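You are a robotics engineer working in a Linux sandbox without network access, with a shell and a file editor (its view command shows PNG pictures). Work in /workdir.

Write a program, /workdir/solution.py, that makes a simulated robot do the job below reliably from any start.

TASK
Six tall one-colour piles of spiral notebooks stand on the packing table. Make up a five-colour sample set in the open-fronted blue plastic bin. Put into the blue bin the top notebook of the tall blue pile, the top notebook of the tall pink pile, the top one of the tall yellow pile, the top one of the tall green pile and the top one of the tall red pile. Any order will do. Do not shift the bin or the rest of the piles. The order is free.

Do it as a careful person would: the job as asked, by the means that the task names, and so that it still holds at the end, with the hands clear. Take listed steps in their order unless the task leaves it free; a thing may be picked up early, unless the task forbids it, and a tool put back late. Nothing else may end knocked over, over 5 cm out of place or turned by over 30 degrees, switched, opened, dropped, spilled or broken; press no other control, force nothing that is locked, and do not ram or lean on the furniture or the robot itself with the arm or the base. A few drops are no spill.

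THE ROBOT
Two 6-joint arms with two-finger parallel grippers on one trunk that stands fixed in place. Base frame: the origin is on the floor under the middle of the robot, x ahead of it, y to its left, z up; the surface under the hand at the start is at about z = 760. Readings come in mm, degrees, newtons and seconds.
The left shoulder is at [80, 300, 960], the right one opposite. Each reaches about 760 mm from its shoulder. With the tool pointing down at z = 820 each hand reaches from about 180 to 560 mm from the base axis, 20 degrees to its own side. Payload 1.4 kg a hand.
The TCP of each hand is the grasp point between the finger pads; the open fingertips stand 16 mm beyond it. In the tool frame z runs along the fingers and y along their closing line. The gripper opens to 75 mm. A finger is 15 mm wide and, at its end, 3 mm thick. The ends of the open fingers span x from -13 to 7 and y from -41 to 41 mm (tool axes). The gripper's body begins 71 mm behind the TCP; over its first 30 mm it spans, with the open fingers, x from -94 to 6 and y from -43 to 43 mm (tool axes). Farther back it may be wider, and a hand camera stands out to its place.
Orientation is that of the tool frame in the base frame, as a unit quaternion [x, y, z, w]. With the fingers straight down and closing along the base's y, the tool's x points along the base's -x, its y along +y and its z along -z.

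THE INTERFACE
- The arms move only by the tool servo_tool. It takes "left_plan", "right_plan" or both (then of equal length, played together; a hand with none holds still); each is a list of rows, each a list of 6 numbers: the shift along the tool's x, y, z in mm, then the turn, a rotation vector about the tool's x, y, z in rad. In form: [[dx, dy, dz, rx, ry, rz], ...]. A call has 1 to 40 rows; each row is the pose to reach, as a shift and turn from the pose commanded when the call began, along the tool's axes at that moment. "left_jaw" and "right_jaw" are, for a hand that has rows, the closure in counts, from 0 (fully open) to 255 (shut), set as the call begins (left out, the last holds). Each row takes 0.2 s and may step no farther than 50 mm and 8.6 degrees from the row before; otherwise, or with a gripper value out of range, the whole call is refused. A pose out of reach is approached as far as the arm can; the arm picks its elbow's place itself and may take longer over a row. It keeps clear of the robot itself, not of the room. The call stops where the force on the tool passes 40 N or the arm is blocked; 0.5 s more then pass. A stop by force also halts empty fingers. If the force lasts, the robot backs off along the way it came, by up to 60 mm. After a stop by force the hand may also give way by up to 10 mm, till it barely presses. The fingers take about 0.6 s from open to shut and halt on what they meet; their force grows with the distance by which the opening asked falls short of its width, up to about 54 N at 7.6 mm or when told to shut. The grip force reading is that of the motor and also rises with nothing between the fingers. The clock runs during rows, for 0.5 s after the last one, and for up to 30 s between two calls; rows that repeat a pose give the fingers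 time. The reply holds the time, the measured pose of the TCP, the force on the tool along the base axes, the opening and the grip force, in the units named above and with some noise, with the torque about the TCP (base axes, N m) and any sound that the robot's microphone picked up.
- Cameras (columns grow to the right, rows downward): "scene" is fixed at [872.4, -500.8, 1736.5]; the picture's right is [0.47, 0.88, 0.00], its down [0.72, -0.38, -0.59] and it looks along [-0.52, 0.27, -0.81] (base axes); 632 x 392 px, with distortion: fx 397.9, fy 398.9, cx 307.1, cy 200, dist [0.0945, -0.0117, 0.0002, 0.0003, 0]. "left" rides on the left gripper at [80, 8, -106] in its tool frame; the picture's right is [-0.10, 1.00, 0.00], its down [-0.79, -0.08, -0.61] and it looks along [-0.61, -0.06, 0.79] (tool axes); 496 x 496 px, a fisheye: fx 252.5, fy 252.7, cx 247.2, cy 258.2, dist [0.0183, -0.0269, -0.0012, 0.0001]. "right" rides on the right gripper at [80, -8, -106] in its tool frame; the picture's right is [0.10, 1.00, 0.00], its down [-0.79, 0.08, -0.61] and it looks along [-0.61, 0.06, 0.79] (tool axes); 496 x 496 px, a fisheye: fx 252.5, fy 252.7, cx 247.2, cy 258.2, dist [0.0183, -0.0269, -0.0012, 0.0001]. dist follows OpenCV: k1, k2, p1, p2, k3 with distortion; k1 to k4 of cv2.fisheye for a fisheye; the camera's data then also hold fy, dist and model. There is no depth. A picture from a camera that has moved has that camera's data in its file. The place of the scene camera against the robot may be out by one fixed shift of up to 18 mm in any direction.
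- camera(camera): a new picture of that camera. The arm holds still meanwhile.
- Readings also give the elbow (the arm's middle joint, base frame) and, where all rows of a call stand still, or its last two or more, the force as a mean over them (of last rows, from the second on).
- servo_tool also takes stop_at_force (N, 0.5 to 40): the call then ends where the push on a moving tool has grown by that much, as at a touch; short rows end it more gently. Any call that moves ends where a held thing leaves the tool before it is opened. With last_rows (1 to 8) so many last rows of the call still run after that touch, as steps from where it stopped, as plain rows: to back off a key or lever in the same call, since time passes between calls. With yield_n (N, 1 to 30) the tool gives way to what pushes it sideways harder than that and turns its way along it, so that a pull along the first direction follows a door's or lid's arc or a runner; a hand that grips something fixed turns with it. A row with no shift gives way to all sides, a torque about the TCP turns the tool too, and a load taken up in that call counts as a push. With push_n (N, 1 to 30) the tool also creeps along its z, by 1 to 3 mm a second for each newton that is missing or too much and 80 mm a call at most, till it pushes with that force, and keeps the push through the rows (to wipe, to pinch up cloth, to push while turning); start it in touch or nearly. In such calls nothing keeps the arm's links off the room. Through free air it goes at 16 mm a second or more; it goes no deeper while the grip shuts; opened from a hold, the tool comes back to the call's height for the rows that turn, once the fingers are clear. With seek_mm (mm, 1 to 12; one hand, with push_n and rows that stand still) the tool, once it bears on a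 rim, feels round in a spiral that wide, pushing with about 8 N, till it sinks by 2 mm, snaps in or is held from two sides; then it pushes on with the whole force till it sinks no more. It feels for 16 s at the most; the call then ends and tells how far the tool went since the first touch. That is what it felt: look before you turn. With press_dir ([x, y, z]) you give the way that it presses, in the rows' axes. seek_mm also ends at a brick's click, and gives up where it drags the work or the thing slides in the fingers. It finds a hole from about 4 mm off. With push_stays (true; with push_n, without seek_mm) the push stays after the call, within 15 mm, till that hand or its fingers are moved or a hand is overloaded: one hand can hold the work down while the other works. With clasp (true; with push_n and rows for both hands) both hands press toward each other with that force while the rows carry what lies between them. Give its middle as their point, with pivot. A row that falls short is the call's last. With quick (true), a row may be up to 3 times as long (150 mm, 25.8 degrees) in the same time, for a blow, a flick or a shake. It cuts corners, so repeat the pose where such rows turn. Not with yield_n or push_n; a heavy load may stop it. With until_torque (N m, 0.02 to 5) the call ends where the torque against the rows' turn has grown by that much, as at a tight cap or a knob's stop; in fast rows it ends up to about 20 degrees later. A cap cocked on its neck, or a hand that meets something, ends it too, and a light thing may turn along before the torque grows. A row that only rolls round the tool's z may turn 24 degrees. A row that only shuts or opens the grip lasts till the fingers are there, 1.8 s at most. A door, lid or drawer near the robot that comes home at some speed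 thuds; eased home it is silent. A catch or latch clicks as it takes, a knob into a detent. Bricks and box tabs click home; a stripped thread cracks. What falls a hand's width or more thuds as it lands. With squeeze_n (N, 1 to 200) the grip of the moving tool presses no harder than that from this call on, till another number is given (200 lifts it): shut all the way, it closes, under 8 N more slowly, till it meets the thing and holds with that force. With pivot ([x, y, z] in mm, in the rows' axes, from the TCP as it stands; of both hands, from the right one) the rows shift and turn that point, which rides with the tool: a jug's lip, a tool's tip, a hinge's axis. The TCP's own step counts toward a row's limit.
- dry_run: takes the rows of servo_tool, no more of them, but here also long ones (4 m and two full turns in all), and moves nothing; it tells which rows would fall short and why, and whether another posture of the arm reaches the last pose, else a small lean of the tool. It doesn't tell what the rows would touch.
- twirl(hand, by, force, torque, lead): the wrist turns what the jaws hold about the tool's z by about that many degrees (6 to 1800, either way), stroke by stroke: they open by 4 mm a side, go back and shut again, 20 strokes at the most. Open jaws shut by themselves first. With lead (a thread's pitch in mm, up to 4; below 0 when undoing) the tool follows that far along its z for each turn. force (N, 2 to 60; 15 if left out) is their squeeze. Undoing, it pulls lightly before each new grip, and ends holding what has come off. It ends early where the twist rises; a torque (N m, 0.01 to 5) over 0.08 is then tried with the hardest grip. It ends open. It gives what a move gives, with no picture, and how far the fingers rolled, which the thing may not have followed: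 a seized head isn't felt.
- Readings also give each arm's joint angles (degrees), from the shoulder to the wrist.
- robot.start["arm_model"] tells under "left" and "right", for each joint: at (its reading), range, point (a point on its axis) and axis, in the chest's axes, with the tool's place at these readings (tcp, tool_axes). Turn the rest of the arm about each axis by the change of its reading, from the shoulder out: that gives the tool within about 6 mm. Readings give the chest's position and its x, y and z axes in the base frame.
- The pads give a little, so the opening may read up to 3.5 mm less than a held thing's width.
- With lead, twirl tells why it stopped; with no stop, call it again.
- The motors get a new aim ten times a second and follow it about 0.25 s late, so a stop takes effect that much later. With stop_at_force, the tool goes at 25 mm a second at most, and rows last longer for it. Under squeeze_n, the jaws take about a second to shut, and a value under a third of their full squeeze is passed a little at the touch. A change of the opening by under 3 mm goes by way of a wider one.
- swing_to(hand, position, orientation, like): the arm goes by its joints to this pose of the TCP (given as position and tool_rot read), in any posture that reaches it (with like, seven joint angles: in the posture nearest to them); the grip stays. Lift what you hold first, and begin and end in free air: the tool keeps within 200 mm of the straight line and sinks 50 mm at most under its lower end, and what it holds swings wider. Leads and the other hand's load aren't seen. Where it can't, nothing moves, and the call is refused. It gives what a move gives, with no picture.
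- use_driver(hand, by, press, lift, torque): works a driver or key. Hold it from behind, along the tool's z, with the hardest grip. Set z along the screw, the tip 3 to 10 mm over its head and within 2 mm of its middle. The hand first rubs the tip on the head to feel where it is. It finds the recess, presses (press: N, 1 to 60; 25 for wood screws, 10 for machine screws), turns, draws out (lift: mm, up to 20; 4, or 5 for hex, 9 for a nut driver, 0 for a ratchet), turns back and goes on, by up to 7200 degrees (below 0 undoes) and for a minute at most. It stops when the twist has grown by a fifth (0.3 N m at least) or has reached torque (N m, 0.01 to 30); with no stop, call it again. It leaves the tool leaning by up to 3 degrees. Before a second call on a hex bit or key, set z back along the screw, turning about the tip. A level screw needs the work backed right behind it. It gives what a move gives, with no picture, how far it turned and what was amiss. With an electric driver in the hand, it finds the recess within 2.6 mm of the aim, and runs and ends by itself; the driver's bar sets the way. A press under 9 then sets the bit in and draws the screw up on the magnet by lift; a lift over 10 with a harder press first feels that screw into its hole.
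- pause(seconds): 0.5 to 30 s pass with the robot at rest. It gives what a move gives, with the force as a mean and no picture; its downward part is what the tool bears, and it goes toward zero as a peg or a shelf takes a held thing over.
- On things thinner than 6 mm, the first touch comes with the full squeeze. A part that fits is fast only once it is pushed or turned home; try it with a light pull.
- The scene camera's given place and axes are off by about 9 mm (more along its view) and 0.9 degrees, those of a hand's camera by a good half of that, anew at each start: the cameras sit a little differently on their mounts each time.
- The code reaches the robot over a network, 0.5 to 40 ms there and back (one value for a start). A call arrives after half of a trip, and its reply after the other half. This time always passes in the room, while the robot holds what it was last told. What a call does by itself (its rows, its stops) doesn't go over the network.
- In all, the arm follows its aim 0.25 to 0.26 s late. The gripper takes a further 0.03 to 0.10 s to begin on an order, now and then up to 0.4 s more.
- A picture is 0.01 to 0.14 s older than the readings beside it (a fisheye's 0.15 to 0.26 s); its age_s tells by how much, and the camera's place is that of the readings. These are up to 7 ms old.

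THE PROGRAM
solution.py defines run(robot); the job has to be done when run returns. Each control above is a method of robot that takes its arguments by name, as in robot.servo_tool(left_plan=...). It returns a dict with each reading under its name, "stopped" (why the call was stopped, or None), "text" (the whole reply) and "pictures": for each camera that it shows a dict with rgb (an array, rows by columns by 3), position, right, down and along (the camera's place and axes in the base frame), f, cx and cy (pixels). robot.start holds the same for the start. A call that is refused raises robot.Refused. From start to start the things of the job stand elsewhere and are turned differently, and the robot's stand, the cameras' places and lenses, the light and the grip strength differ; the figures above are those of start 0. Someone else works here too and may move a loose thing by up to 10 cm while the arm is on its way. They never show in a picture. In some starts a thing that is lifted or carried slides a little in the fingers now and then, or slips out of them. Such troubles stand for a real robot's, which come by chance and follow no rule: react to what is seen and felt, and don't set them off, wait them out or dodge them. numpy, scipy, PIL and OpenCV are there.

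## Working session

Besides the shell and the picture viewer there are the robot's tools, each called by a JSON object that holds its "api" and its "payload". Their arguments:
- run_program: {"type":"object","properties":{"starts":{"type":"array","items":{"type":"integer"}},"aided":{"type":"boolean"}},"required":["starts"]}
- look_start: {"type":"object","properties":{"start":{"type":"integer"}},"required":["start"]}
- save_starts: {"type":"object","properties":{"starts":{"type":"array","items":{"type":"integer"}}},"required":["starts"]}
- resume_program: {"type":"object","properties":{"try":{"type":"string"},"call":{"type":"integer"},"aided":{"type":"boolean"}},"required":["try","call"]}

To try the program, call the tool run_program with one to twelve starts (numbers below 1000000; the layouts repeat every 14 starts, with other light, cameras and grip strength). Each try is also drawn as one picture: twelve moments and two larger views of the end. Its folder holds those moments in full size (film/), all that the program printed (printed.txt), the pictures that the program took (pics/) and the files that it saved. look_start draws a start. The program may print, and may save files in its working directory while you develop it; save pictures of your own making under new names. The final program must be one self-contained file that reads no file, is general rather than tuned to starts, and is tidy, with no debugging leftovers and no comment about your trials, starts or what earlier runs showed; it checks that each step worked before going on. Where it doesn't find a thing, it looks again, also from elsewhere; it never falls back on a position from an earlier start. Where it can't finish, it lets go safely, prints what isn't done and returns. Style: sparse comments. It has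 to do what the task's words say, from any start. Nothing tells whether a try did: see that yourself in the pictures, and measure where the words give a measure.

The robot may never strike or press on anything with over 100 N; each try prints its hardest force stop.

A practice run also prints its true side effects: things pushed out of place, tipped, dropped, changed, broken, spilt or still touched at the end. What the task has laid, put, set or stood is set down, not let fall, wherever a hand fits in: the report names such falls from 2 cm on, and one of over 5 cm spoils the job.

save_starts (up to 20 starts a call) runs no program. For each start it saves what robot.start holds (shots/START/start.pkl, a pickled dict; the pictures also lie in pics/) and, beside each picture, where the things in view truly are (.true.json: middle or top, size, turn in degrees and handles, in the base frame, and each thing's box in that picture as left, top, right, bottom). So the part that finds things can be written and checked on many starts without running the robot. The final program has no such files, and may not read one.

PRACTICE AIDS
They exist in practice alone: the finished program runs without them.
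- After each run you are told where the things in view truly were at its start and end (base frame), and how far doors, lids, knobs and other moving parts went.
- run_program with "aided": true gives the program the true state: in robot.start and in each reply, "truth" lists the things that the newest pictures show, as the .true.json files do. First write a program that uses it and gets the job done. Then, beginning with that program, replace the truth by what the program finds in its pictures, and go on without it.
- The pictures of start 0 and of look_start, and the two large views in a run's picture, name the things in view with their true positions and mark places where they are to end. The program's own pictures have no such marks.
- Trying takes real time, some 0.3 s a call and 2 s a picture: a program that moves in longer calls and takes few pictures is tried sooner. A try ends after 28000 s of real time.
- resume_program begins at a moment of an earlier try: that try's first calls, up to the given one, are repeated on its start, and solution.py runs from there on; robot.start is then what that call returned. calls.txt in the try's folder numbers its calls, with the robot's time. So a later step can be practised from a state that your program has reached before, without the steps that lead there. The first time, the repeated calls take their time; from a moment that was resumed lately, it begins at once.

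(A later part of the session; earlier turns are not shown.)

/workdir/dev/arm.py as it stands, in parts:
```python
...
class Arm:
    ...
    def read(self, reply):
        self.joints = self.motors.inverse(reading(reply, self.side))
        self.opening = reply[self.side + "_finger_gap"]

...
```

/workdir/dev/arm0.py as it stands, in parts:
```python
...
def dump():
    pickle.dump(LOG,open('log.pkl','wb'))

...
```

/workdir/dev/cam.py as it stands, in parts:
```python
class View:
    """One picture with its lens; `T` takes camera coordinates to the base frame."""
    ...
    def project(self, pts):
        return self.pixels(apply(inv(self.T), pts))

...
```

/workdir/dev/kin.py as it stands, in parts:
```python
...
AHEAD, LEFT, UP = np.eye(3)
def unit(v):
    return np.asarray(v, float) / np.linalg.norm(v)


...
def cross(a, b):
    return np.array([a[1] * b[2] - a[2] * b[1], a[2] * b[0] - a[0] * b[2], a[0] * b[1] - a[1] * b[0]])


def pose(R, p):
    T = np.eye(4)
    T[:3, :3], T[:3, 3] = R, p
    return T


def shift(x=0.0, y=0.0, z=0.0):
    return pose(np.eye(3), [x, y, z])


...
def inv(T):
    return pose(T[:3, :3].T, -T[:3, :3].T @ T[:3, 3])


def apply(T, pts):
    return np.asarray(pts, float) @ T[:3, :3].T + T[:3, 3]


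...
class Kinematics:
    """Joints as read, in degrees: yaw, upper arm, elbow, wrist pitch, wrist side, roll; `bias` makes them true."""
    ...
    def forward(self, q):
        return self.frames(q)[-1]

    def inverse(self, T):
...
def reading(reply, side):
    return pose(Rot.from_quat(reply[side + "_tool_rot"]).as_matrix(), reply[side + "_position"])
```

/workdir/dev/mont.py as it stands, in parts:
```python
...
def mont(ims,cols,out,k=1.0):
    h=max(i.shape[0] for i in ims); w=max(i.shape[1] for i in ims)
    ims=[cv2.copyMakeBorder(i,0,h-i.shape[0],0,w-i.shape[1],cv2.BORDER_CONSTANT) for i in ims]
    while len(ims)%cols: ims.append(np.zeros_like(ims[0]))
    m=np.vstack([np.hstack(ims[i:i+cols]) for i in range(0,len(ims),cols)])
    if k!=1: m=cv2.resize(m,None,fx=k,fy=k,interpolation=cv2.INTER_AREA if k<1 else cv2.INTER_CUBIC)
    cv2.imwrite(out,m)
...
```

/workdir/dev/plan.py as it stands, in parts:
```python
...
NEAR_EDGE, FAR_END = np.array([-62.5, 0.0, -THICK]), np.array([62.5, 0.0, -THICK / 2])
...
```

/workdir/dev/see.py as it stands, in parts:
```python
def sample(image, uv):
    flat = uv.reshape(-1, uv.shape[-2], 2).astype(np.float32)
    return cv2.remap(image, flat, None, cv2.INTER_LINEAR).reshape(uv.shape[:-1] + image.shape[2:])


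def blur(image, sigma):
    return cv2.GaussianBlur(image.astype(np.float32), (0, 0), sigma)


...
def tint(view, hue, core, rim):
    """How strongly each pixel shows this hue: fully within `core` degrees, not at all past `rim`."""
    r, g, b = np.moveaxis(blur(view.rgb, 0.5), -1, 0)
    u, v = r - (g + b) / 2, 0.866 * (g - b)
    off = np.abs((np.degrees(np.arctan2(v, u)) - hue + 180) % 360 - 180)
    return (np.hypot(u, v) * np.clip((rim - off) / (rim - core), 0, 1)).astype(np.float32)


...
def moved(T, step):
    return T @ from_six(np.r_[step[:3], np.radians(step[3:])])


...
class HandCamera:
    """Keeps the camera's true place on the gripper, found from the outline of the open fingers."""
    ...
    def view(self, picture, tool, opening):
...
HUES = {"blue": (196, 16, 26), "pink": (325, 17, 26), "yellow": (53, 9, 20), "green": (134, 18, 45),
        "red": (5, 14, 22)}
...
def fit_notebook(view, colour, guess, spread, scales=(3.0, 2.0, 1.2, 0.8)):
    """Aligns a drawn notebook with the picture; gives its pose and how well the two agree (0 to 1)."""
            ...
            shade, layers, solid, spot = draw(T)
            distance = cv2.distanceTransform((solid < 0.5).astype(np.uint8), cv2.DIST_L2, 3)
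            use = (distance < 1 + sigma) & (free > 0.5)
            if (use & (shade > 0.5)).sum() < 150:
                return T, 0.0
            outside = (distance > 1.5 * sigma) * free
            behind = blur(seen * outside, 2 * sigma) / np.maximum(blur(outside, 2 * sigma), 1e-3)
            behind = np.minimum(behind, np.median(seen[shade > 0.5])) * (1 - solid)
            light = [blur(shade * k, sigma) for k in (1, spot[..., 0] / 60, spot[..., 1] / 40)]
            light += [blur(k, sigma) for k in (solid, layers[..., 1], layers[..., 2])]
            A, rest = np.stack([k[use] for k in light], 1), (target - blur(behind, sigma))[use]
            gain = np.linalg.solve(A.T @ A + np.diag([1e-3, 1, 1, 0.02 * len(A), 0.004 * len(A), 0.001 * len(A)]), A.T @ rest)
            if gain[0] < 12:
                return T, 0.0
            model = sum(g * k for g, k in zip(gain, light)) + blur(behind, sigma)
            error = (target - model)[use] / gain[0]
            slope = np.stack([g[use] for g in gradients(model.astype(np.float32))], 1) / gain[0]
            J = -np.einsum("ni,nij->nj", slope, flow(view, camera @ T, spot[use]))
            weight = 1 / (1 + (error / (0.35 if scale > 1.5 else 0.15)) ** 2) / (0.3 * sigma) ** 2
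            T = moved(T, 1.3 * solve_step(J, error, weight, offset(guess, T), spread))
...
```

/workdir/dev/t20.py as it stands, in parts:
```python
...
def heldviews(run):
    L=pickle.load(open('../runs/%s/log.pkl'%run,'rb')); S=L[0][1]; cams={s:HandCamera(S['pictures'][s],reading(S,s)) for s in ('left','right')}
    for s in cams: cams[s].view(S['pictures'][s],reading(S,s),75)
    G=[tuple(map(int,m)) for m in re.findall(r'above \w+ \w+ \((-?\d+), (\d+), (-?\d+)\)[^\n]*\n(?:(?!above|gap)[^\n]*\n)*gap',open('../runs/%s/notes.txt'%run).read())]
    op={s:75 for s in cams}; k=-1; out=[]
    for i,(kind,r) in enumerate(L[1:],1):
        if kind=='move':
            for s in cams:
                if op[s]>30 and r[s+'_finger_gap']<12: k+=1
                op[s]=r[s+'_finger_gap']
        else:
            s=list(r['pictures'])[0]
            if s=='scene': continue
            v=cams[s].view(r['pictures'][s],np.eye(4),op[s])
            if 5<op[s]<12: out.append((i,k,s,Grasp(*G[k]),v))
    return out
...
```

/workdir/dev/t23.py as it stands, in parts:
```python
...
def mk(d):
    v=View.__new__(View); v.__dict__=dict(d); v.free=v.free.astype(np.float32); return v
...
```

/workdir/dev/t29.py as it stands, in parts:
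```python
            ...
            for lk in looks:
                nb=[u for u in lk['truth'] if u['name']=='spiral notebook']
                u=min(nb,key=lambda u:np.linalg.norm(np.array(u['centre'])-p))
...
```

View /workdir/tmp/a.png

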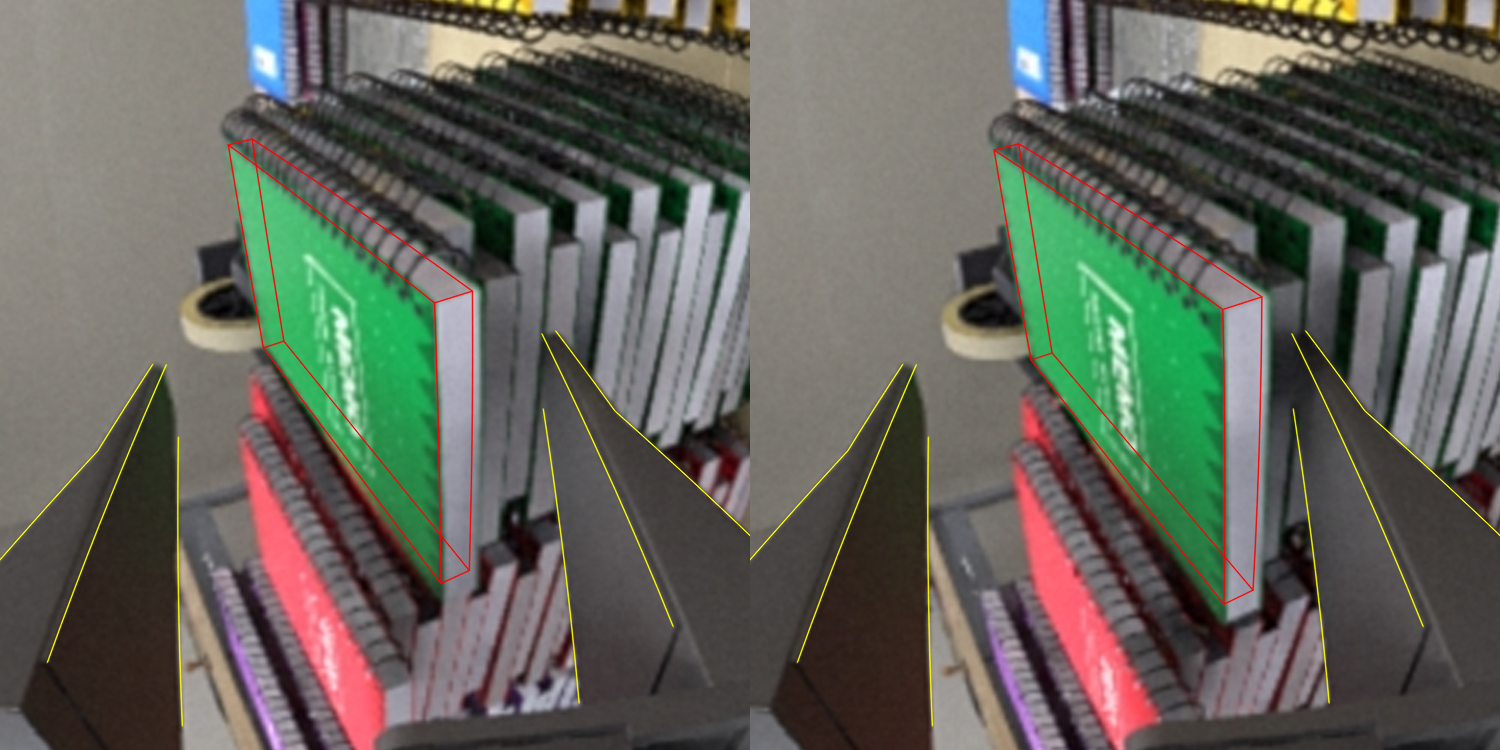

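```bash
cd /workdir/dev; cat t23.py t24.py collect.py; ls -la ../tmp/*.pkl | head -40
```

```text
import sys,glob
exec(open('kin.py').read()+open('cam.py').read()+open('see.py').read()+open('plan.py').read()+open('arm.py').read()+open('job.py').read()+open('util.py').read())
def mk(d):
    v=View.__new__(View); v.__dict__=dict(d); v.free=v.free.astype(np.float32); return v
if __name__=='__main__':
  for f in sorted(glob.glob('../tmp/fits_*.pkl'))[int(sys.argv[1])::2]:
    line=f[-12:-4]
    for o in pickle.load(open(f,'rb')):
        kind='L' if o['guess'][2,3]<850 else 'O' if o['arg']==250 else 'A' if o['call']=='notebook_near' else 'f'
        if kind in 'LO': continue
        T,s=globals()[o['call']](mk(o['view']),o['colour'],o['guess'],o['arg']); d=np.linalg.norm(apply(T,NEAR_EDGE)-apply(o['T'],NEAR_EDGE))
        line+=(' |'+o['colour'][0] if kind=='A' else '')+' %2.0f'%(100*s)+('(%2.0f,%.0fmm)'%(100*o['score'],d) if d>1.5 or abs(s-o['score'])>0.04 else '')
    print(line)
__name__='x'; exec(open('t23.py').read())
def crop(v,T,Ts,k=2.5,w=90,tinted=None):
    im=big(v,k)
    if tinted: im=cv2.cvtColor(cv2.resize(np.clip(tint(v,*HUES[tinted])*1.3,0,255).astype(np.uint8),None,fx=k,fy=k),cv2.COLOR_GRAY2BGR)
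    for t,c in Ts: draw(im,v,t,BOOK_E,c,k)
    u=np.clip(v.project(apply(T,[-10,0,0])),w,496-w); a=(np.r_[u-w,u+w]*k).astype(int); return im[a[1]:a[3],a[0]:a[2]]
def load(run): return [o for o in pickle.load(open('../tmp/fits_%s.pkl'%run,'rb')) if o['guess'][2,3]>850 and o['arg']!=250]
if len(sys.argv)>1:
  ims=[]; top=[]
  for a in sys.argv[1:]:
    run,k=a.split(':'); o=load(run)[int(k)]; v=mk(o['view']); T,s=globals()[o['call']](v,o['colour'],o['guess'],o['arg']); print(run,k,'%.2f'%s,offset(levelled(o['guess']),T))
    top.append(crop(v,T,[(T,(255,255,0))])); ims.append(crop(v,T,[],tinted=o['colour']))
  mont(top+ims,len(top),'../tmp/a.png')
import replay, pickle, sys, numpy as np
for run in sys.argv[1:]:
    out=[]
    def hook(G,r):
        depth=[0]
        def wrap(name):
            f=G[name]
            def g(view,c,guess,a,*b):
                depth[0]+=1; T,s=f(view,c,guess,a,*b); depth[0]-=1
                if depth[0]==0:
                    d=dict(view.__dict__); d['free']=d['free']>0.5; out.append(dict(run=run,i=r.i,call=name,view=d,colour=c,guess=guess,arg=a,T=T,score=s))
                return T,s
            G[name]=g
        wrap('notebook_near'); wrap('fit_notebook')
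    replay.replay(run,hook); pickle.dump(out,open('/workdir/tmp/fits_%s.pkl'%run,'wb'))
-rw-r--r-- 1 agent agent  15759680 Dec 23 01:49 ../tmp/bins_009_start0.pkl
-rw-r--r-- 1 agent agent  16744640 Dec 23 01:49 ../tmp/bins_010_start12.pkl
-rw-r--r-- 1 agent agent   3940148 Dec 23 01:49 ../tmp/bins_010_start13.pkl
-rw-r--r-- 1 agent agent  15759680 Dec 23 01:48 ../tmp/bins_010_start2.pkl
-rw-r--r-- 1 agent agent  15759680 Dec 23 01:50 ../tmp/bins_010_start5.pkl
-rw-r--r-- 1 agent agent  16744640 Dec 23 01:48 ../tmp/bins_010_start6.pkl
-rw-r--r-- 1 agent agent  16744640 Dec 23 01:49 ../tmp/bins_010_start8.pkl
-rw-r--r-- 1 agent agent  16744640 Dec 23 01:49 ../tmp/bins_010_start9.pkl
-rw-r--r-- 1 agent agent  13788973 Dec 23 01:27 ../tmp/fits_009_start7.pkl
-rw-r--r-- 1 agent agent    985125 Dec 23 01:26 ../tmp/fits_010_start10.pkl
-rw-r--r-- 1 agent agent  24623013 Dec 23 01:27 ../tmp/fits_010_start12.pkl
-rw-r--r-- 1 agent agent   7879613 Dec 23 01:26 ../tmp/fits_010_start13.pkl
-rw-r--r-- 1 agent agent  24623012 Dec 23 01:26 ../tmp/fits_010_start2.pkl
-rw-r--r-- 1 agent agent  24623012 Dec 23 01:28 ../tmp/fits_010_start5.pkl
-rw-r--r-- 1 agent agent  24623012 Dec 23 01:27 ../tmp/fits_010_start6.pkl
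-rw-r--r-- 1 agent agent  27579705 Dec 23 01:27 ../tmp/fits_010_start8.pkl
-rw-r--r-- 1 agent agent  24623012 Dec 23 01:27 ../tmp/fits_010_start9.pkl
-rw-r--r-- 1 agent agent    413325 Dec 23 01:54 ../tmp/lags.pkl
-rw-r--r-- 1 agent agent  15536653 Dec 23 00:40 ../tmp/obs_007_start3.pkl
-rw-r--r-- 1 agent agent  81372805 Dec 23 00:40 ../tmp/obs_008_start0.pkl
-rw-r--r-- 1 agent agent  14797003 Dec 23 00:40 ../tmp/obs_008_start1.pkl
-rw-r--r-- 1 agent agent  37975004 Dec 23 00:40 ../tmp/obs_008_start7.pkl
-rw-r--r-- 1 agent agent 136116050 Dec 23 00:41 ../tmp/picks.pkl
```

```bash
cd /workdir/dev; cat > t36.py <<'E'
__name__='x'; exec(open('t23.py').read())
def load(run): return [o for o in pickle.load(open('../tmp/fits_%s.pkl'%run,'rb')) if o['call']=='fit_notebook']
def rect(v,T,k=3):
    g=np.dstack(np.meshgrid(np.arange(-75,-20,1/k),np.arange(-47,53,1/k))+[0*np.zeros((100*k,55*k))]) if 0 else np.dstack([*np.meshgrid(np.arange(-75,-25,1/k),np.arange(-47,53,1/k)),np.zeros((100*k,50*k))])
    im=np.ascontiguousarray(sample(v.rgb,v.project(apply(T,g)))[:,:,::-1])
    for x in range(int(12.5*k),50*k,6):
        im[12*k,x:x+2]=im[88*k,x:x+2]=(255,255,255)
    for y in range(12*k,88*k,6): im[y:y+2,int(12.5*k)]=(0,0,0)
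    return im
ims=[]
for run in sys.argv[1:]:
    O=load(run)
    for o in O[1::3]:
        v=mk(o['view']); T,s=fit_notebook(v,o['colour'],o['guess'],o['arg']); im=rect(v,T)
        d=apply(inv(o['T'])@T,NEAR_EDGE)-NEAR_EDGE; cv2.putText(im,'%.0f %.0f %.0f'%tuple(d),(2,14),0,0.5,(0,255,255)); ims.append(im)
mont(ims,10,'../tmp/a.png',1)
E
python3 t36.py 010_start12 010_start2 010_start5 010_start6 010_start8 010_start9
```

```text
(no output)
```

View /workdir/tmp/a.png

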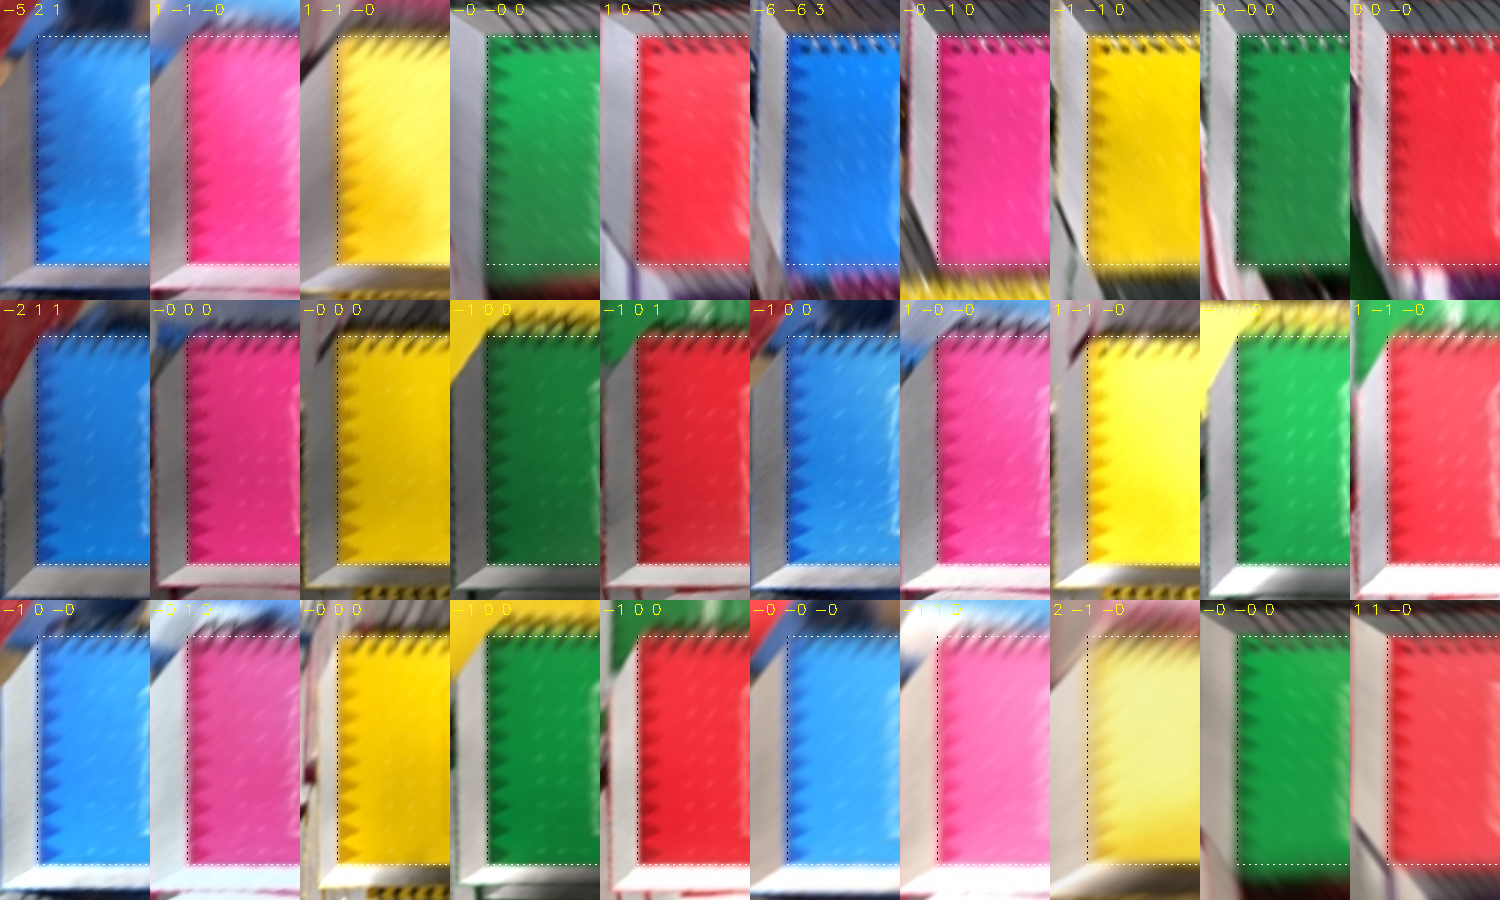

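```bash
cd /workdir/dev; cp see.py see0.py; cat > t37.py <<'E'
__name__='x'; import sys
exec(open('t23.py').read().replace("open('see.py')","open(sys.argv[1])"))
from multiprocessing import Pool
def load(run): return [o for o in pickle.load(open('../tmp/fits_%s.pkl'%run,'rb')) if o['call']=='fit_notebook']
def grid(v,T,xs,ys): return v.project(apply(T,np.dstack([*np.meshgrid(xs,ys),np.zeros((len(ys),len(xs)))])))
def measure(v,T,c):
    h,a,b=HUES[c]; t=tint(v,h,a+7,b+7); ys=np.arange(32,52,0.25)
    p=sample(t,grid(v,T,np.arange(-53,-28,1.),ys)).mean(1); g=-np.gradient(cv2.GaussianBlur(p[:,None],(0,0),3)[:,0]); e=ys[g.argmax()]-41
    ys=np.arange(-27.4,33.4,0.2); G=sample(v.rgb.astype(np.float32),grid(v,T,np.arange(-60,-57,0.5),ys)).mean(1); G=np.log(G.sum(1)+10)
    G=G-cv2.GaussianBlur(G[:,None],(0,0),20)[:,0]; z=-G*np.exp(2j*np.pi*(ys+31.2)/7.6); n=len(z)//2
    w=np.hanning(n); ph=[np.angle((k*w).sum())*7.6/2/np.pi for k in (z[:n],z[n:2*n])]
    return e,ph[0],ph[1]
def one(run):
    out=[]
    for o in load(run)[1::3]:
        v=mk(o['view']); T,s=fit_notebook(v,o['colour'],o['guess'],o['arg'])
        side=np.sign(apply(inv(T),v.T[:3,3])[1]); out.append((o['colour'],side,s,*measure(v,T,o['colour']),np.linalg.norm(apply(T,NEAR_EDGE)-v.T[:3,3])-np.linalg.norm(apply(o['T'],NEAR_EDGE)-v.T[:3,3])))
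    return out
runs='010_start12 010_start2 010_start5 010_start6 010_start8 010_start9 009_start7 010_start13'.split()
R=[one(r) for r in runs]
for r,O in zip(runs,R): print(r[-7:],' | '.join('%s%+d %.2f %4.1f %4.1f %4.1f d%4.1f'%(o[0][0],*o[1:]) for o in O))
A=np.array([o[1:] for O in R for o in O])
for s in (1,-1): print(s,'mean',A[A[:,0]==s,1:].mean(0).round(2).tolist(),'sd',A[A[:,0]==s,1:].std(0).round(2).tolist())
E
python3 t37.py see0.py
python3 - <<'E'
s=open('see.py').read()
s=s.replace("""            light = [blur(shade * k, sigma) for k in (1, spot[..., 0] / 60, spot[..., 1] / 40)]
""","""            u, v = spot[..., 0] / 60, spot[..., 1] / 40
            light = [blur(shade * k, sigma) for k in (1, u, v, u * u, u * v, v * v, v ** 3)]
""").replace("np.diag([1e-3, 1, 1, 0.02","np.diag([1e-3, 1, 1, 1, 1, 1, 1, 0.02")
open('seeA.py','w').write(s)
E
python3 t37.py seeA.py; nproc
```

```text
start12 b+1 0.86  0.2  0.1 -0.0 d-4.8 | p+1 0.85  0.2  0.0 -0.2 d 1.4 | y+1 0.86  0.5  0.3  0.1 d 1.0 | g-1 0.74  2.5  2.1 -3.0 d-0.2 | r-1 0.86  2.0  0.7  1.0 d 0.6
_start2 b-1 0.79  0.2  1.5  2.9 d-8.0 | p-1 0.83  1.8  0.7  0.6 d-0.8 | y-1 0.79  1.8  0.8  1.5 d-0.8 | g-1 0.75  1.5  0.9  1.5 d-0.7 | r-1 0.82  2.2  0.6  1.2 d 0.4
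_start5 b+1 0.92  0.2  0.1 -0.1 d-2.5 | p+1 0.89  0.0 -0.3 -0.3 d-0.3 | y+1 0.90 -0.2 -0.5 -0.4 d-0.5 | g+1 0.86  0.0 -1.6 -0.7 d-0.9 | r+1 0.89  0.0 -0.4 -0.3 d-1.2
_start6 b+1 0.89  0.2  0.1 -0.1 d-0.9 | p+1 0.88  0.2 -0.1 -0.2 d 0.7 | y+1 0.87  0.2  1.0  0.2 d 1.0 | g+1 0.86  0.0 -1.3 -0.5 d-1.0 | r+1 0.87  0.2  0.3  0.1 d 1.0
_start8 b+1 0.89  0.2  0.2  0.3 d-1.0 | p+1 0.92  0.5  0.1  0.2 d-0.8 | y+1 0.91  0.2  0.3  0.2 d-0.5 | g+1 0.86  0.2 -1.1 -0.3 d-0.6 | r+1 0.88  0.2  0.1  0.2 d-0.7
_start9 b+1 0.92  0.2  0.4  0.4 d 0.1 | p+1 0.91  0.2  0.8  0.6 d-0.9 | y+1 0.81 -0.2  2.0  0.6 d 2.1 | g-1 0.77  3.8  0.9  2.7 d-0.4 | r-1 0.85  1.5  0.5  0.5 d 1.5
_start7 b+1 0.89  0.2 -0.1  0.0 d-2.6 | p+1 0.89  0.2  0.1  0.1 d-0.6 | y+1 0.91  0.0 -0.1 -0.1 d-0.3
start13 b-1 0.85  0.2  0.7  0.8 d-1.7 | p-1 0.62  0.2 -0.6  1.4 d-50.5
1 mean [0.88, 0.18, 0.02, -0.0, -0.54] sd [0.03, 0.18, 0.71, 0.32, 1.41]
-1 mean [0.79, 1.61, 0.8, 1.01, -5.51] sd [0.07, 1.02, 0.64, 1.46, 14.42]
start12 b+1 0.87  0.2  0.2  0.1 d-5.4 | p+1 0.87  0.2  0.3  0.0 d 0.4 | y+1 0.88  0.2  2.1  1.1 d-5.5 | g-1 0.81  1.8  1.2  2.9 d-8.6 | r-1 0.86  1.5  0.6  0.6 d-0.2
_start2 b-1 0.80  0.8  1.5  2.9 d-10.3 | p-1 0.84  1.8  0.8  0.6 d-1.7 | y-1 0.81  0.8  0.6  0.6 d-5.9 | g-1 0.77  1.5  1.1  1.5 d-2.9 | r-1 0.84  2.2  0.8  1.2 d-0.8
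_start5 b+1 0.92  0.2  0.2  0.0 d-2.8 | p+1 0.90  0.2  0.0 -0.0 d-1.3 | y+1 0.93  0.0  0.4  0.2 d-3.7 | g+1 0.87  0.0 -1.0 -0.4 d-3.7 | r+1 0.89  0.0 -0.1 -0.0 d-2.7
_start6 b+1 0.90  0.2  0.4  0.1 d-2.2 | p+1 0.89  0.2  0.2 -0.0 d-0.2 | y+1 0.88  0.2  2.0  0.8 d-3.0 | g+1 0.86  0.0 -1.3 -0.6 d-1.0 | r+1 0.88  0.2  0.5  0.4 d-0.3
_start8 b+1 0.89  0.2  0.0  0.2 d-0.4 | p+1 0.92  0.2  0.2  0.2 d-1.3 | y+1 0.91  0.0  0.5  0.2 d 0.0 | g+1 0.86  0.2 -0.9 -0.2 d-1.5 | r+1 0.88  0.2  0.2  0.2 d-0.9
_start9 b+1 0.92  0.2  0.4  0.3 d 0.0 | p+1 0.93  0.2  0.8  0.6 d-1.2 | y+1 0.83  0.0  1.7  0.9 d 0.6 | g-1 0.81  2.8  0.6  1.7 d-4.3 | r-1 0.85  0.8  0.4  0.1 d 0.1
_start7 b+1 0.89  0.2 -0.1  0.1 d-2.8 | p+1 0.89  0.2  0.2  0.1 d-0.6 | y+1 0.92  0.0  0.4  0.1 d-1.5
start13 b-1 0.85  0.0  0.4  0.4 d-3.7 | p-1 0.56 -5.8 -1.2 -3.5 d-16.8
1 mean [0.89, 0.18, 0.31, 0.18, -1.71] sd [0.02, 0.11, 0.79, 0.37, 1.66]
-1 mean [0.8, 0.73, 0.61, 0.8, -5.01] sd [0.08, 2.18, 0.67, 1.63, 4.92]
2
```

```bash
cd /workdir/dev; cat > t38.py <<'E'
__name__='x'; import sys
exec(open('t23.py').read().replace("open('see.py')","open(sys.argv[1])"))
def load(run): return [o for o in pickle.load(open('../tmp/fits_%s.pkl'%run,'rb')) if o['call']=='fit_notebook']
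k=5
def grid(v,T): return v.project(apply(T,np.dstack([*np.meshgrid(np.arange(-72.5,72.5,1/k),np.arange(-45,51,1/k)),np.zeros((96*k,145*k))])))
S={1:[],-1:[]}
for run in '010_start12 010_start2 010_start5 010_start6 010_start8 010_start9 009_start7'.split():
    for o in load(run)[1::3]:
        if o['colour']=='yellow': continue
        v=mk(o['view']); T,s=fit_notebook(v,o['colour'],o['guess'],o['arg']); h,a,b=HUES[o['colour']]
        im=sample(tint(v,h,a+7,b+7),grid(v,T)); S[int(np.sign(apply(inv(T),v.T[:3,3])[1]))].append(im/np.median(im[100:400,100:600]))
ims=[]
for s in S:
    im=cv2.cvtColor(np.clip(np.mean(S[s],0)*200,0,255).astype(np.uint8),cv2.COLOR_GRAY2BGR)
    cv2.rectangle(im,(50,50),(675,430),(0,0,255),1); cv2.rectangle(im,(int(46.5*k),27*k),(int(72.5*k),76*k),(0,255,0),1); ims.append(im)
    for x in np.arange(-56.5,58,6.27): cv2.circle(im,(int((x+72.5)*k),int((45-30.7)*k)),1,(0,255,255),-1)
mont(ims,2,'../tmp/a.png')
E
python3 t38.py seeA.py; python3 - <<'E'
import pickle
L=pickle.load(open('/workdir/runs/010_start12/log.pkl','rb'))
r=[x[1] for x in L if x[0]=='look'][3]
print([t for t in r['truth'] if 'cover' in t['name']][:3])
E
```

```text
[{'name': 'notebook cover', 'centre': [715.0, -170.0, 910.0], 'handles': [[715.0, -134.0, 909.0]], 'moves': 'turns', 'axis': [1.0, 0.0, 0.01], 'pivot': [715.0, -210.0, 907.0], 'now': -0.0, 'shut_open': [0.0, 185.0]}, {'name': 'notebook cover', 'centre': [741.0, -177.0, 900.0], 'handles': [[734.0, -141.0, 901.0]], 'moves': 'turns', 'axis': [0.98, 0.18, 0.0], 'pivot': [748.0, -216.0, 894.0], 'now': -0.0, 'shut_open': [0.0, 185.0]}, {'name': 'notebook cover', 'centre': [741.0, -168.0, 891.0], 'handles': [[749.0, -203.0, 890.0]], 'moves': 'turns', 'axis': [-0.98, -0.21, 0.0], 'pivot': [733.0, -129.0, 888.0], 'now': -0.0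, 'shut_open': [0.0, 185.0]}]
```

View /workdir/tmp/a.png

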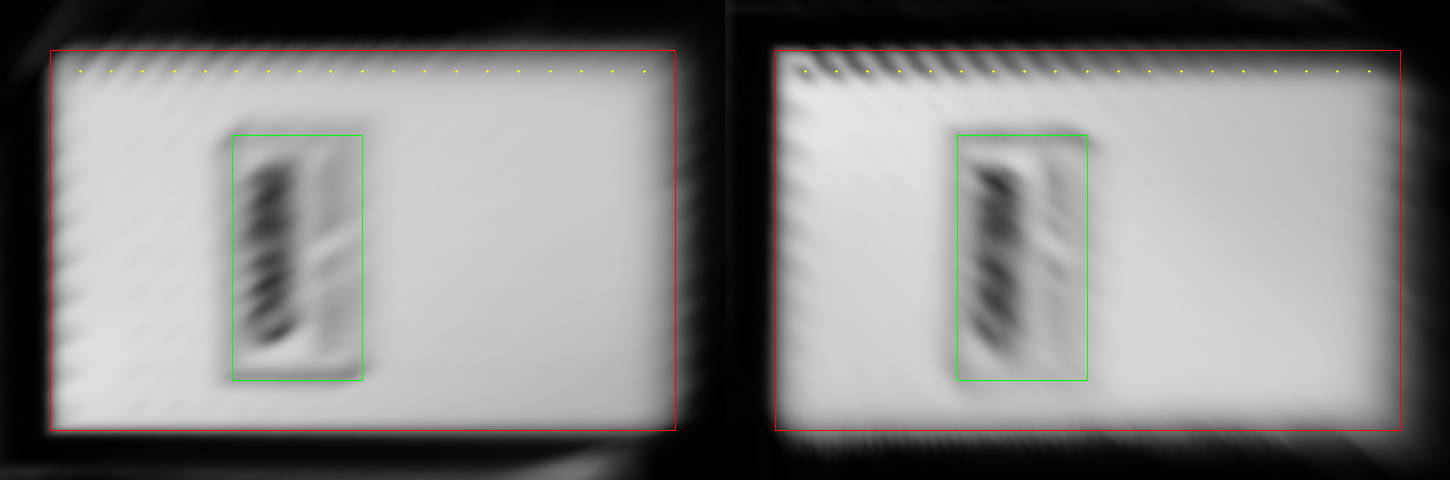

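```bash
cd /workdir/dev; python3 - <<'E'
s=open('seeA.py').read()
s=s.replace("""            light += [blur(k, sigma) for k in (solid, layers[..., 1], layers[..., 2])]
""","""            wired = layers[..., 0] * np.clip((-29.5 - spot[..., 1]) / 1.5, 0, 1)
            light += [blur(k, sigma) for k in (wired, wired * u, solid, layers[..., 1], layers[..., 2])]
""").replace("np.diag([1e-3, 1, 1, 1, 1, 1, 1, 0.02","np.diag([1e-3, 1, 1, 1, 1, 1, 1, 1, 1, 0.02")
open('seeB.py','w').write(s)
open('seeC.py','w').write(s.replace(", v ** 3)",")").replace("1e-3, 1, 1, 1, 1, 1, 1, 1, 1,","1e-3, 1, 1, 1, 1, 1, 1, 1,"))
E
python3 t37.py seeB.py > ../tmp/b.txt & python3 t37.py seeC.py > ../tmp/c.txt; wait; cat ../tmp/b.txt ../tmp/c.txt;  python3 t38.py seeB.py
```

```text
start12 b+1 0.87  0.2  0.5  0.2 d-5.8 | p+1 0.87  0.2  0.4 -0.0 d 0.3 | y+1 0.87  0.0  3.1  1.6 d-8.3 | g-1 0.86  0.8  0.8  2.0 d-10.6 | r-1 0.86  1.5  0.6  0.5 d-0.6
_start2 b-1 0.83  0.0  1.2  2.3 d-11.7 | p-1 0.86  1.2  0.6  0.2 d-2.7 | y-1 0.86 -0.2  0.1 -0.3 d-8.3 | g-1 0.83  0.2  0.5  0.2 d-5.6 | r-1 0.86  1.5  0.5  0.7 d-1.6
_start5 b+1 0.92  0.2  0.9  0.3 d-3.8 | p+1 0.90  0.0  0.3 -0.1 d-1.8 | y+1 0.94  0.0  0.6  0.1 d-4.0 | g+1 0.87  0.0  0.2  0.1 d-6.1 | r+1 0.89  0.0  0.2  0.1 d-3.3
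_start6 b+1 0.90  0.2  0.6  0.1 d-2.4 | p+1 0.89  0.2  0.3  0.1 d-0.5 | y+1 0.88  0.0  3.1  1.4 d-5.7 | g+1 0.86  0.0 -0.6 -0.3 d-2.2 | r+1 0.88  0.2  0.7  0.5 d-0.9
_start8 b+1 0.89  0.2  0.4  0.3 d-1.2 | p+1 0.92  0.2  0.5  0.4 d-2.0 | y+1 0.91  0.0  0.8  0.3 d-0.4 | g+1 0.86  0.2 -0.6 -0.1 d-2.0 | r+1 0.89  0.2  0.4  0.3 d-1.4
_start9 b+1 0.92  0.2  0.7  0.4 d-0.5 | p+1 0.93  0.2  0.9  0.6 d-1.3 | y+1 0.84  0.0  0.7  0.4 d 3.9 | g-1 0.85  2.2  0.2  1.0 d-6.3 | r-1 0.85  0.5  0.3 -0.2 d-0.6
_start7 b+1 0.90  0.2  0.2  0.2 d-3.4 | p+1 0.89  0.2  0.5  0.2 d-1.2 | y+1 0.92  0.0  0.8  0.2 d-2.1
start13 b-1 0.80  0.2 -3.2  2.6 d-9.4 | p-1 0.68 -1.5  3.7 -3.0 d-10.5
1 mean [0.89, 0.15, 0.64, 0.29, -2.34] sd [0.02, 0.12, 0.83, 0.41, 2.46]
-1 mean [0.83, 0.59, 0.47, 0.54, -6.17] sd [0.05, 0.98, 1.49, 1.47, 4.02]
start12 b+1 0.87  0.2  0.6  0.2 d-5.7 | p+1 0.86  0.2  0.3  0.0 d 0.6 | y+1 0.86  0.5  3.2  1.8 d-7.8 | g-1 0.86  0.8  0.7  1.9 d-10.8 | r-1 0.86  1.5  0.6  0.6 d-0.6
_start2 b-1 0.83  0.0  1.2  2.3 d-11.7 | p-1 0.86  1.5  0.7  0.2 d-2.7 | y-1 0.86  0.0  0.2 -0.2 d-8.2 | g-1 0.83  0.2  0.5  0.4 d-5.4 | r-1 0.86  1.8  0.5  0.7 d-1.6
_start5 b+1 0.92  0.2  0.9  0.3 d-3.9 | p+1 0.90  0.0  0.3 -0.1 d-1.8 | y+1 0.94 -0.2  0.5  0.1 d-3.8 | g+1 0.87  0.0  0.0  0.0 d-5.8 | r+1 0.89  0.0  0.2  0.0 d-3.3
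_start6 b+1 0.90  0.2  0.7  0.2 d-2.4 | p+1 0.89  0.2  0.3  0.1 d-0.4 | y+1 0.88  0.2  2.1  1.0 d-3.2 | g+1 0.86  0.0 -0.6 -0.3 d-2.3 | r+1 0.88  0.2  0.6  0.5 d-0.5
_start8 b+1 0.89  0.2  0.5  0.3 d-1.3 | p+1 0.92  0.5  0.6  0.4 d-2.0 | y+1 0.91  0.0  0.8  0.3 d-0.3 | g+1 0.86  0.2 -0.6 -0.1 d-2.0 | r+1 0.88  0.2  0.5  0.3 d-1.3
_start9 b+1 0.92  0.2  0.8  0.5 d-0.5 | p+1 0.93  0.2  0.8  0.7 d-1.0 | y+1 0.83  0.2  0.8  0.6 d 4.5 | g-1 0.86  2.5  0.3  1.2 d-6.2 | r-1 0.85  0.8  0.4  0.1 d-0.2
_start7 b+1 0.90  0.2  0.3  0.2 d-3.4 | p+1 0.89  0.2  0.5  0.2 d-1.2 | y+1 0.93  0.0  0.7  0.2 d-2.0
start13 b-1 0.79  0.0 -3.2  2.5 d-9.2 | p-1 0.63 -3.8  3.0  3.1 d-12.8
1 mean [0.89, 0.19, 0.61, 0.31, -2.13] sd [0.03, 0.17, 0.74, 0.41, 2.38]
-1 mean [0.83, 0.48, 0.44, 1.15, -6.31] sd [0.07, 1.55, 1.36, 1.05, 4.35]
```

View /workdir/tmp/a.png

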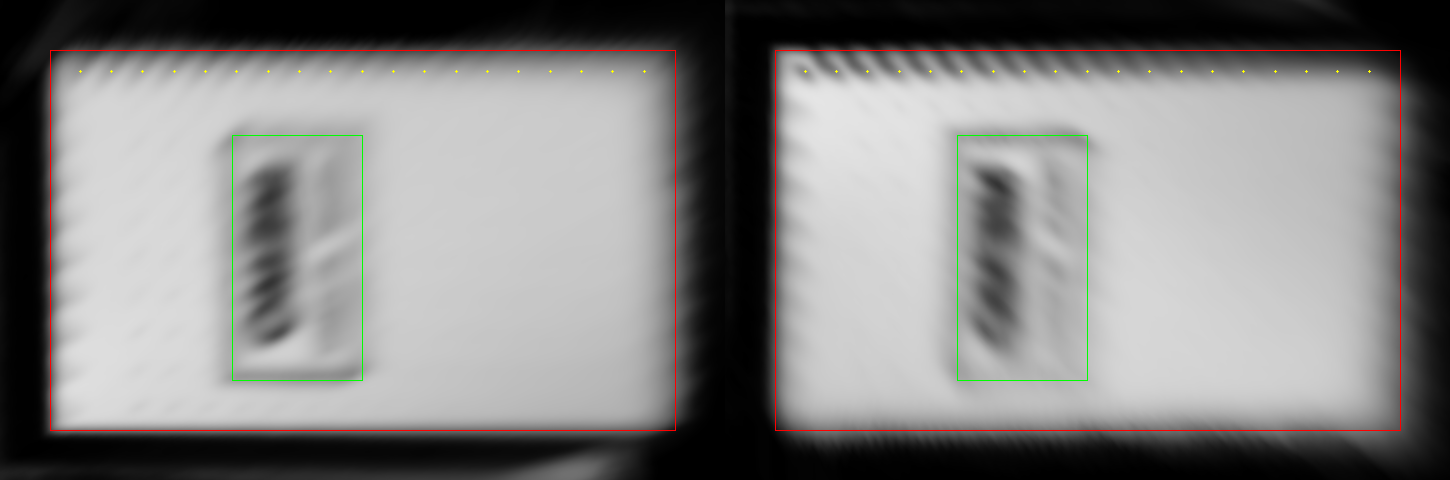

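```bash
cd /workdir/dev; cat > t39.py <<'E'
__name__='x'; import sys
exec(open('t23.py').read().replace("open('see.py')","open(sys.argv[1])"))
import os
def prep(run):
    f='../tmp/prep_%s.pkl'%run
    if os.path.exists(f): return pickle.load(open(f,'rb'))
    L=pickle.load(open('../runs/%s/log.pkl'%run,'rb')); S=L[0][1]; cams={}; out=[]
    for side in ('left','right'):
        cams[side]=HandCamera(S['pictures'][side],reading(S,side)); cams[side].view(S['pictures'][side],reading(S,side),75)
    for n,o in enumerate(pickle.load(open('../tmp/fits_%s.pkl'%run,'rb'))):
        if o['guess'][2,3]<850 or o['arg']==250: continue
        r=L[o['i']][1]; side=list(r['pictures'])[0]; pic=r['pictures'][side]; cam=cams[side]; cam.view(pic,np.eye(4),75)
        u=min([u for u in r['truth'] if u['name']=='spiral notebook'],key=lambda u:np.linalg.norm((np.array(u['centre'])-o['T'][:3,3])*[1,1,0])-u['centre'][2])
        c=min([t for t in r['truth'] if t['name']=='notebook cover'],key=lambda t:np.linalg.norm(np.array(t['centre'])-u['centre']-[0,0,4]))
        ax=unit(c['axis']); ax*=np.sign(ax@o['T'][:3,0]); y=unit(np.array(c['handles'][0])-c['centre']); y=unit(cross(UP,ax)+UP*y[2]*0.5)
        B=pose(np.c_[ax,y,cross(ax,y)],(np.array(u['centre'])+[0,0,4]+np.array(c['centre'])-4.7*y)/2)
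        out.append(dict(n=n,side=side,q=Kinematics(side).inverse(View(pic).T@inv(cam.given)),B=B))
    for e in out: e['mount']=cams[e['side']].mount
    pickle.dump(out,open(f,'wb')); return out
ALL=[]
for run in '010_start12 010_start2 010_start5 010_start6 010_start8 010_start9 009_start7'.split():
    P=prep(run); O=pickle.load(open('../tmp/fits_%s.pkl'%run,'rb'))
    for e in P:
        o=O[e['n']]; v=mk(o['view']); T,s=globals()[o['call']](v,o['colour'],o['guess'],o['arg']) if len(sys.argv)<3 else (o['T'],o['score'])
        e.update(rel=inv(v.T)@T,c=o['colour'][0],A=o['call']=='notebook_near',s=s,g=int(np.sign(apply(inv(T),v.T[:3,3])[1])))
    line=run[-7:]
    for side in ('left','right'):
        E=[e for e in P if e['side']==side]; K=Kinematics(side)
        if not E: continue
        def res(x):
            R=[]
            for e in E:
                C=K.forward(e['q']+x[:6])@moved(e['mount'],np.r_[0,0,0,x[6:9]]); tr=inv(C)@shift(*x[9:12])@e['B']; r=[]
                for p in ([-62.5,3,0],[40,3,0]):
                    a,b=apply(e['rel'],p),apply(tr,p); r+=[(unit(a)-unit(b))*np.linalg.norm(b),[np.linalg.norm(a)-np.linalg.norm(b)]]
                R.append(np.concatenate(r))
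            return np.array(R)
        x=least_squares(lambda x:np.r_[(res(x)/[1.5,1.5,1.5,12,2.5,2.5,2.5,1e3]).ravel(),x/([3]*6+[0.6]*3+[1.5]*3)],np.zeros(12),loss='soft_l1').x; R=res(x)
        line+=' || %s lat %.1f'%(side[0],np.linalg.norm(R[:,:3],axis=1).mean())
        for e,r in zip(E,R):
            line+=' |%s%+d'%(e['c'],e['g']) if e['A'] else ' %3.0f'%r[3]
            if not e['A']: ALL.append((run+side,e['c'],e['g'],r[3]))
    print(line)
for g in (1,-1):
    a=[x for x in ALL if x[2]==g]; m={k:np.mean([x[3] for x in a if x[0]==k]) for k in {x[0] for x in a}}
    print(g,'mean %.1f sd %.1f within %.1f'%(np.mean([x[3] for x in a]),np.std([x[3] for x in a]),np.std([x[3]-m[x[0]] for x in a])),{c:round(np.mean([x[3] for x in a if x[1]==c]),1) for c in 'bpygr'})
E
python3 t39.py see0.py old; python3 t39.py see0.py > ../tmp/b.txt & python3 t39.py seeA.py > ../tmp/c.txt; wait;  python3 t39.py seeB.py > ../tmp/d.txt & python3 t39.py seeC.py > ../tmp/e.txt; wait; cat ../tmp/[bcde].txt | sed 's/np.float64//g'
```

```text
start12 || l lat 2.3 |g-1  -0  19  18 |r-1   1   3   4 || r lat 0.8 |b+1   3   9   5 |p+1  -0   2   2 |y+1  -2   1   3
_start2 || r lat 5.8 |b-1   4   8  10 |p-1  10  11  11 |y-1  -5  -3  -4 |g-1  13  13  11 |r-1   6   6   5
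_start5 || l lat 1.5 |b+1   3   3   7 |p+1   2   2  -1 |y+1   4   3   1 |g+1   5   8   6 |r+1   4   4   3
_start6 || l lat 0.9 |y+1   2   3   2 |g+1   9   9   7 |r+1   4   3   2 || r lat 0.8 |b+1   1   2   3 |p+1   1   1  -0
_start8 || l lat 1.5 |y+1 |y+1   3   0  -1 |g+1   4   3   2 |r+1  -1  -2  -0 || r lat 0.9 |b+1  -1   2   0 |p+1   2   2   2
_start9 || l lat 0.9 |g-1  10  10  10 |r-1  -2  -1  -0 || r lat 1.0 |b+1   4   5   5 |p+1   2   3   4 |y+1  -9  -7  -2
_start7 || l lat 1.5 |b+1   1   1  -2 |p+1  -2  -3  -4 |y+1  -1  -2  -4
1 mean 1.8 sd 3.3 within 2.7 {'b': np.float64(2.8), 'p': np.float64(0.8), 'y': np.float64(-0.3), 'g': np.float64(5.9), 'r': np.float64(1.8)}
-1 mean 6.1 sd 6.4 within 6.3 {'b': np.float64(7.1), 'p': np.float64(10.6), 'y': np.float64(-4.0), 'g': np.float64(11.5), 'r': np.float64(2.2)}
start12 || l lat 2.2 |g-1  -1  18  17 |r-1   2   3   4 || r lat 0.7 |b+1   2   4   3 |p+1   0   3   1 |y+1  -2   1   2
_start2 || r lat 6.1 |b-1  -3   1   3 |p-1  11  11  11 |y-1  -5  -3  -3 |g-1  14  14  12 |r-1   7   7   6
_start5 || l lat 1.4 |b+1   1   1   1 |p+1   3   2   0 |y+1   4   3   2 |g+1   4   8   6 |r+1   3   3   2
_start6 || l lat 0.7 |y+1   1   3   2 |g+1   7   7   6 |r+1   3   3   3 || r lat 0.8 |b+1   0   1   1 |p+1   1   0  -1
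_start8 || l lat 1.5 |y+1 |y+1   3  -0  -1 |g+1   3   2   2 |r+1  -2  -3  -1 || r lat 0.8 |b+1  -1   1  -1 |p+1   1   0   0
_start9 || l lat 0.8 |g-1  10   9  10 |r-1  -1   0   1 || r lat 0.9 |b+1   3   4   5 |p+1   1   2   2 |y+1  -6  -6  -1
_start7 || l lat 1.5 |b+1  -1  -1  -3 |p+1  -2  -3  -4 |y+1  -0  -2  -4
1 mean 1.2 sd 2.8 within 2.1 {'b': (1.2), 'p': (0.5), 'y': (0.0), 'g': (5.1), 'r': (1.2)}
-1 mean 5.7 sd 6.5 within 6.5 {'b': (0.4), 'p': (11.1), 'y': (-3.9), 'g': (11.4), 'r': (3.2)}
start12 || l lat 2.2 |g-1  -4  11   9 |r-1   3   3   4 || r lat 1.1 |b+1   1   5   4 |p+1  -0   3   2 |y+1  -6  -4   1
_start2 || r lat 6.2 |b-1  -3  -0   1 |p-1  11  11  11 |y-1  -8  -7  -6 |g-1  12  12  10 |r-1   7   7   6
_start5 || l lat 1.3 |b+1   2   1   1 |p+1   2   2   0 |y+1   1   1   0 |g+1   3   5   5 |r+1   2   2   2
_start6 || l lat 0.9 |y+1   2   0   2 |g+1   7   8   7 |r+1   3   2   2 || r lat 0.8 |b+1  -1  -0   0 |p+1  -0  -0  -1
_start8 || l lat 1.4 |y+1 |y+1   2   0  -1 |g+1   2   1   1 |r+1  -2  -3  -1 || r lat 0.8 |b+1   0   1  -1 |p+1   1   0   1
_start9 || l lat 0.8 |g-1   7   6   6 |r-1  -2  -1  -0 || r lat 1.0 |b+1   3   5   5 |p+1   0   2   2 |y+1  -7  -7  -4
_start7 || l lat 1.4 |b+1  -1  -1  -3 |p+1  -2  -3  -4 |y+1  -2  -3  -4
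1 mean 0.5 sd 2.9 within 2.4 {'b': (1.1), 'p': (0.2), 'y': (-1.7), 'g': (4.3), 'r': (0.7)}
-1 mean 3.9 sd 6.1 within 6.1 {'b': (-0.8), 'p': (11.3), 'y': (-6.9), 'g': (7.6), 'r': (2.9)}
start12 || l lat 2.4 |g-1  -7   9   7 |r-1   3   3   4 || r lat 1.0 |b+1   2   5   3 |p+1   1   3   2 |y+1  -8  -7  -1
_start2 || r lat 6.3 |b-1  -5  -1   0 |p-1  11  11  11 |y-1  -9  -9  -7 |g-1  10  10   8 |r-1   7   6   6
_start5 || l lat 1.3 |b+1   1   0   0 |p+1   2   1   0 |y+1   1   0   0 |g+1   2   3   5 |r+1   1   2   2
_start6 || l lat 0.9 |y+1  -9  -3  -1 |g+1   5   6   6 |r+1   2   1   1 || r lat 1.0 |b+1  -1  -0  -0 |p+1   0  -0  -1
_start8 || l lat 1.4 |y+1 |y+1   2  -0  -1 |g+1   2   0   0 |r+1  -2  -4  -1 || r lat 0.9 |b+1   0   1  -1 |p+1   1  -0   0
_start9 || l lat 0.8 |g-1   5   4   5 |r-1  -2  -1  -1 || r lat 0.9 |b+1   2   4   3 |p+1  -0   1  -0 |y+1  -4  -4  -3
_start7 || l lat 1.3 |b+1  -1  -2  -3 |p+1  -2  -3  -4 |y+1  -2  -4  -5
1 mean -0.0 sd 2.9 within 2.6 {'b': (0.7), 'p': (0.0), 'y': (-2.6), 'g': (3.3), 'r': (0.1)}
-1 mean 2.9 sd 6.2 within 6.2 {'b': (-1.9), 'p': (10.9), 'y': (-8.5), 'g': (5.8), 'r': (2.7)}
start12 || l lat 2.4 |g-1  -7   9   7 |r-1   3   3   4 || r lat 0.9 |b+1   2   5   3 |p+1   1   3   2 |y+1  -7  -6  -0
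_start2 || r lat 6.3 |b-1  -5  -1   0 |p-1  11  11  11 |y-1  -9  -9  -7 |g-1  10  10   8 |r-1   7   6   6
_start5 || l lat 1.3 |b+1   1   0   0 |p+1   2   1   0 |y+1   1   1   0 |g+1   2   3   5 |r+1   1   1   2
_start6 || l lat 0.9 |y+1  -9  -1  -0 |g+1   5   6   6 |r+1   2   2   1 || r lat 1.0 |b+1  -1  -0  -1 |p+1   1  -0  -2
_start8 || l lat 1.4 |y+1 |y+1   2  -0  -1 |g+1   2   1   0 |r+1  -2  -4  -1 || r lat 0.9 |b+1   0   0  -1 |p+1   1  -0   0
_start9 || l lat 0.8 |g-1   6   4   5 |r-1  -2  -1  -1 || r lat 1.0 |b+1   2   4   3 |p+1   0   2  -1 |y+1  -3  -4  -4
_start7 || l lat 1.4 |b+1  -1  -2  -3 |p+1  -2  -3  -4 |y+1  -2  -4  -4
1 mean 0.0 sd 2.8 within 2.5 {'b': (0.7), 'p': (-0.0), 'y': (-2.3), 'g': (3.4), 'r': (0.2)}
-1 mean 3.0 sd 6.2 within 6.2 {'b': (-1.8), 'p': (10.9), 'y': (-8.4), 'g': (5.9), 'r': (2.9)}
```

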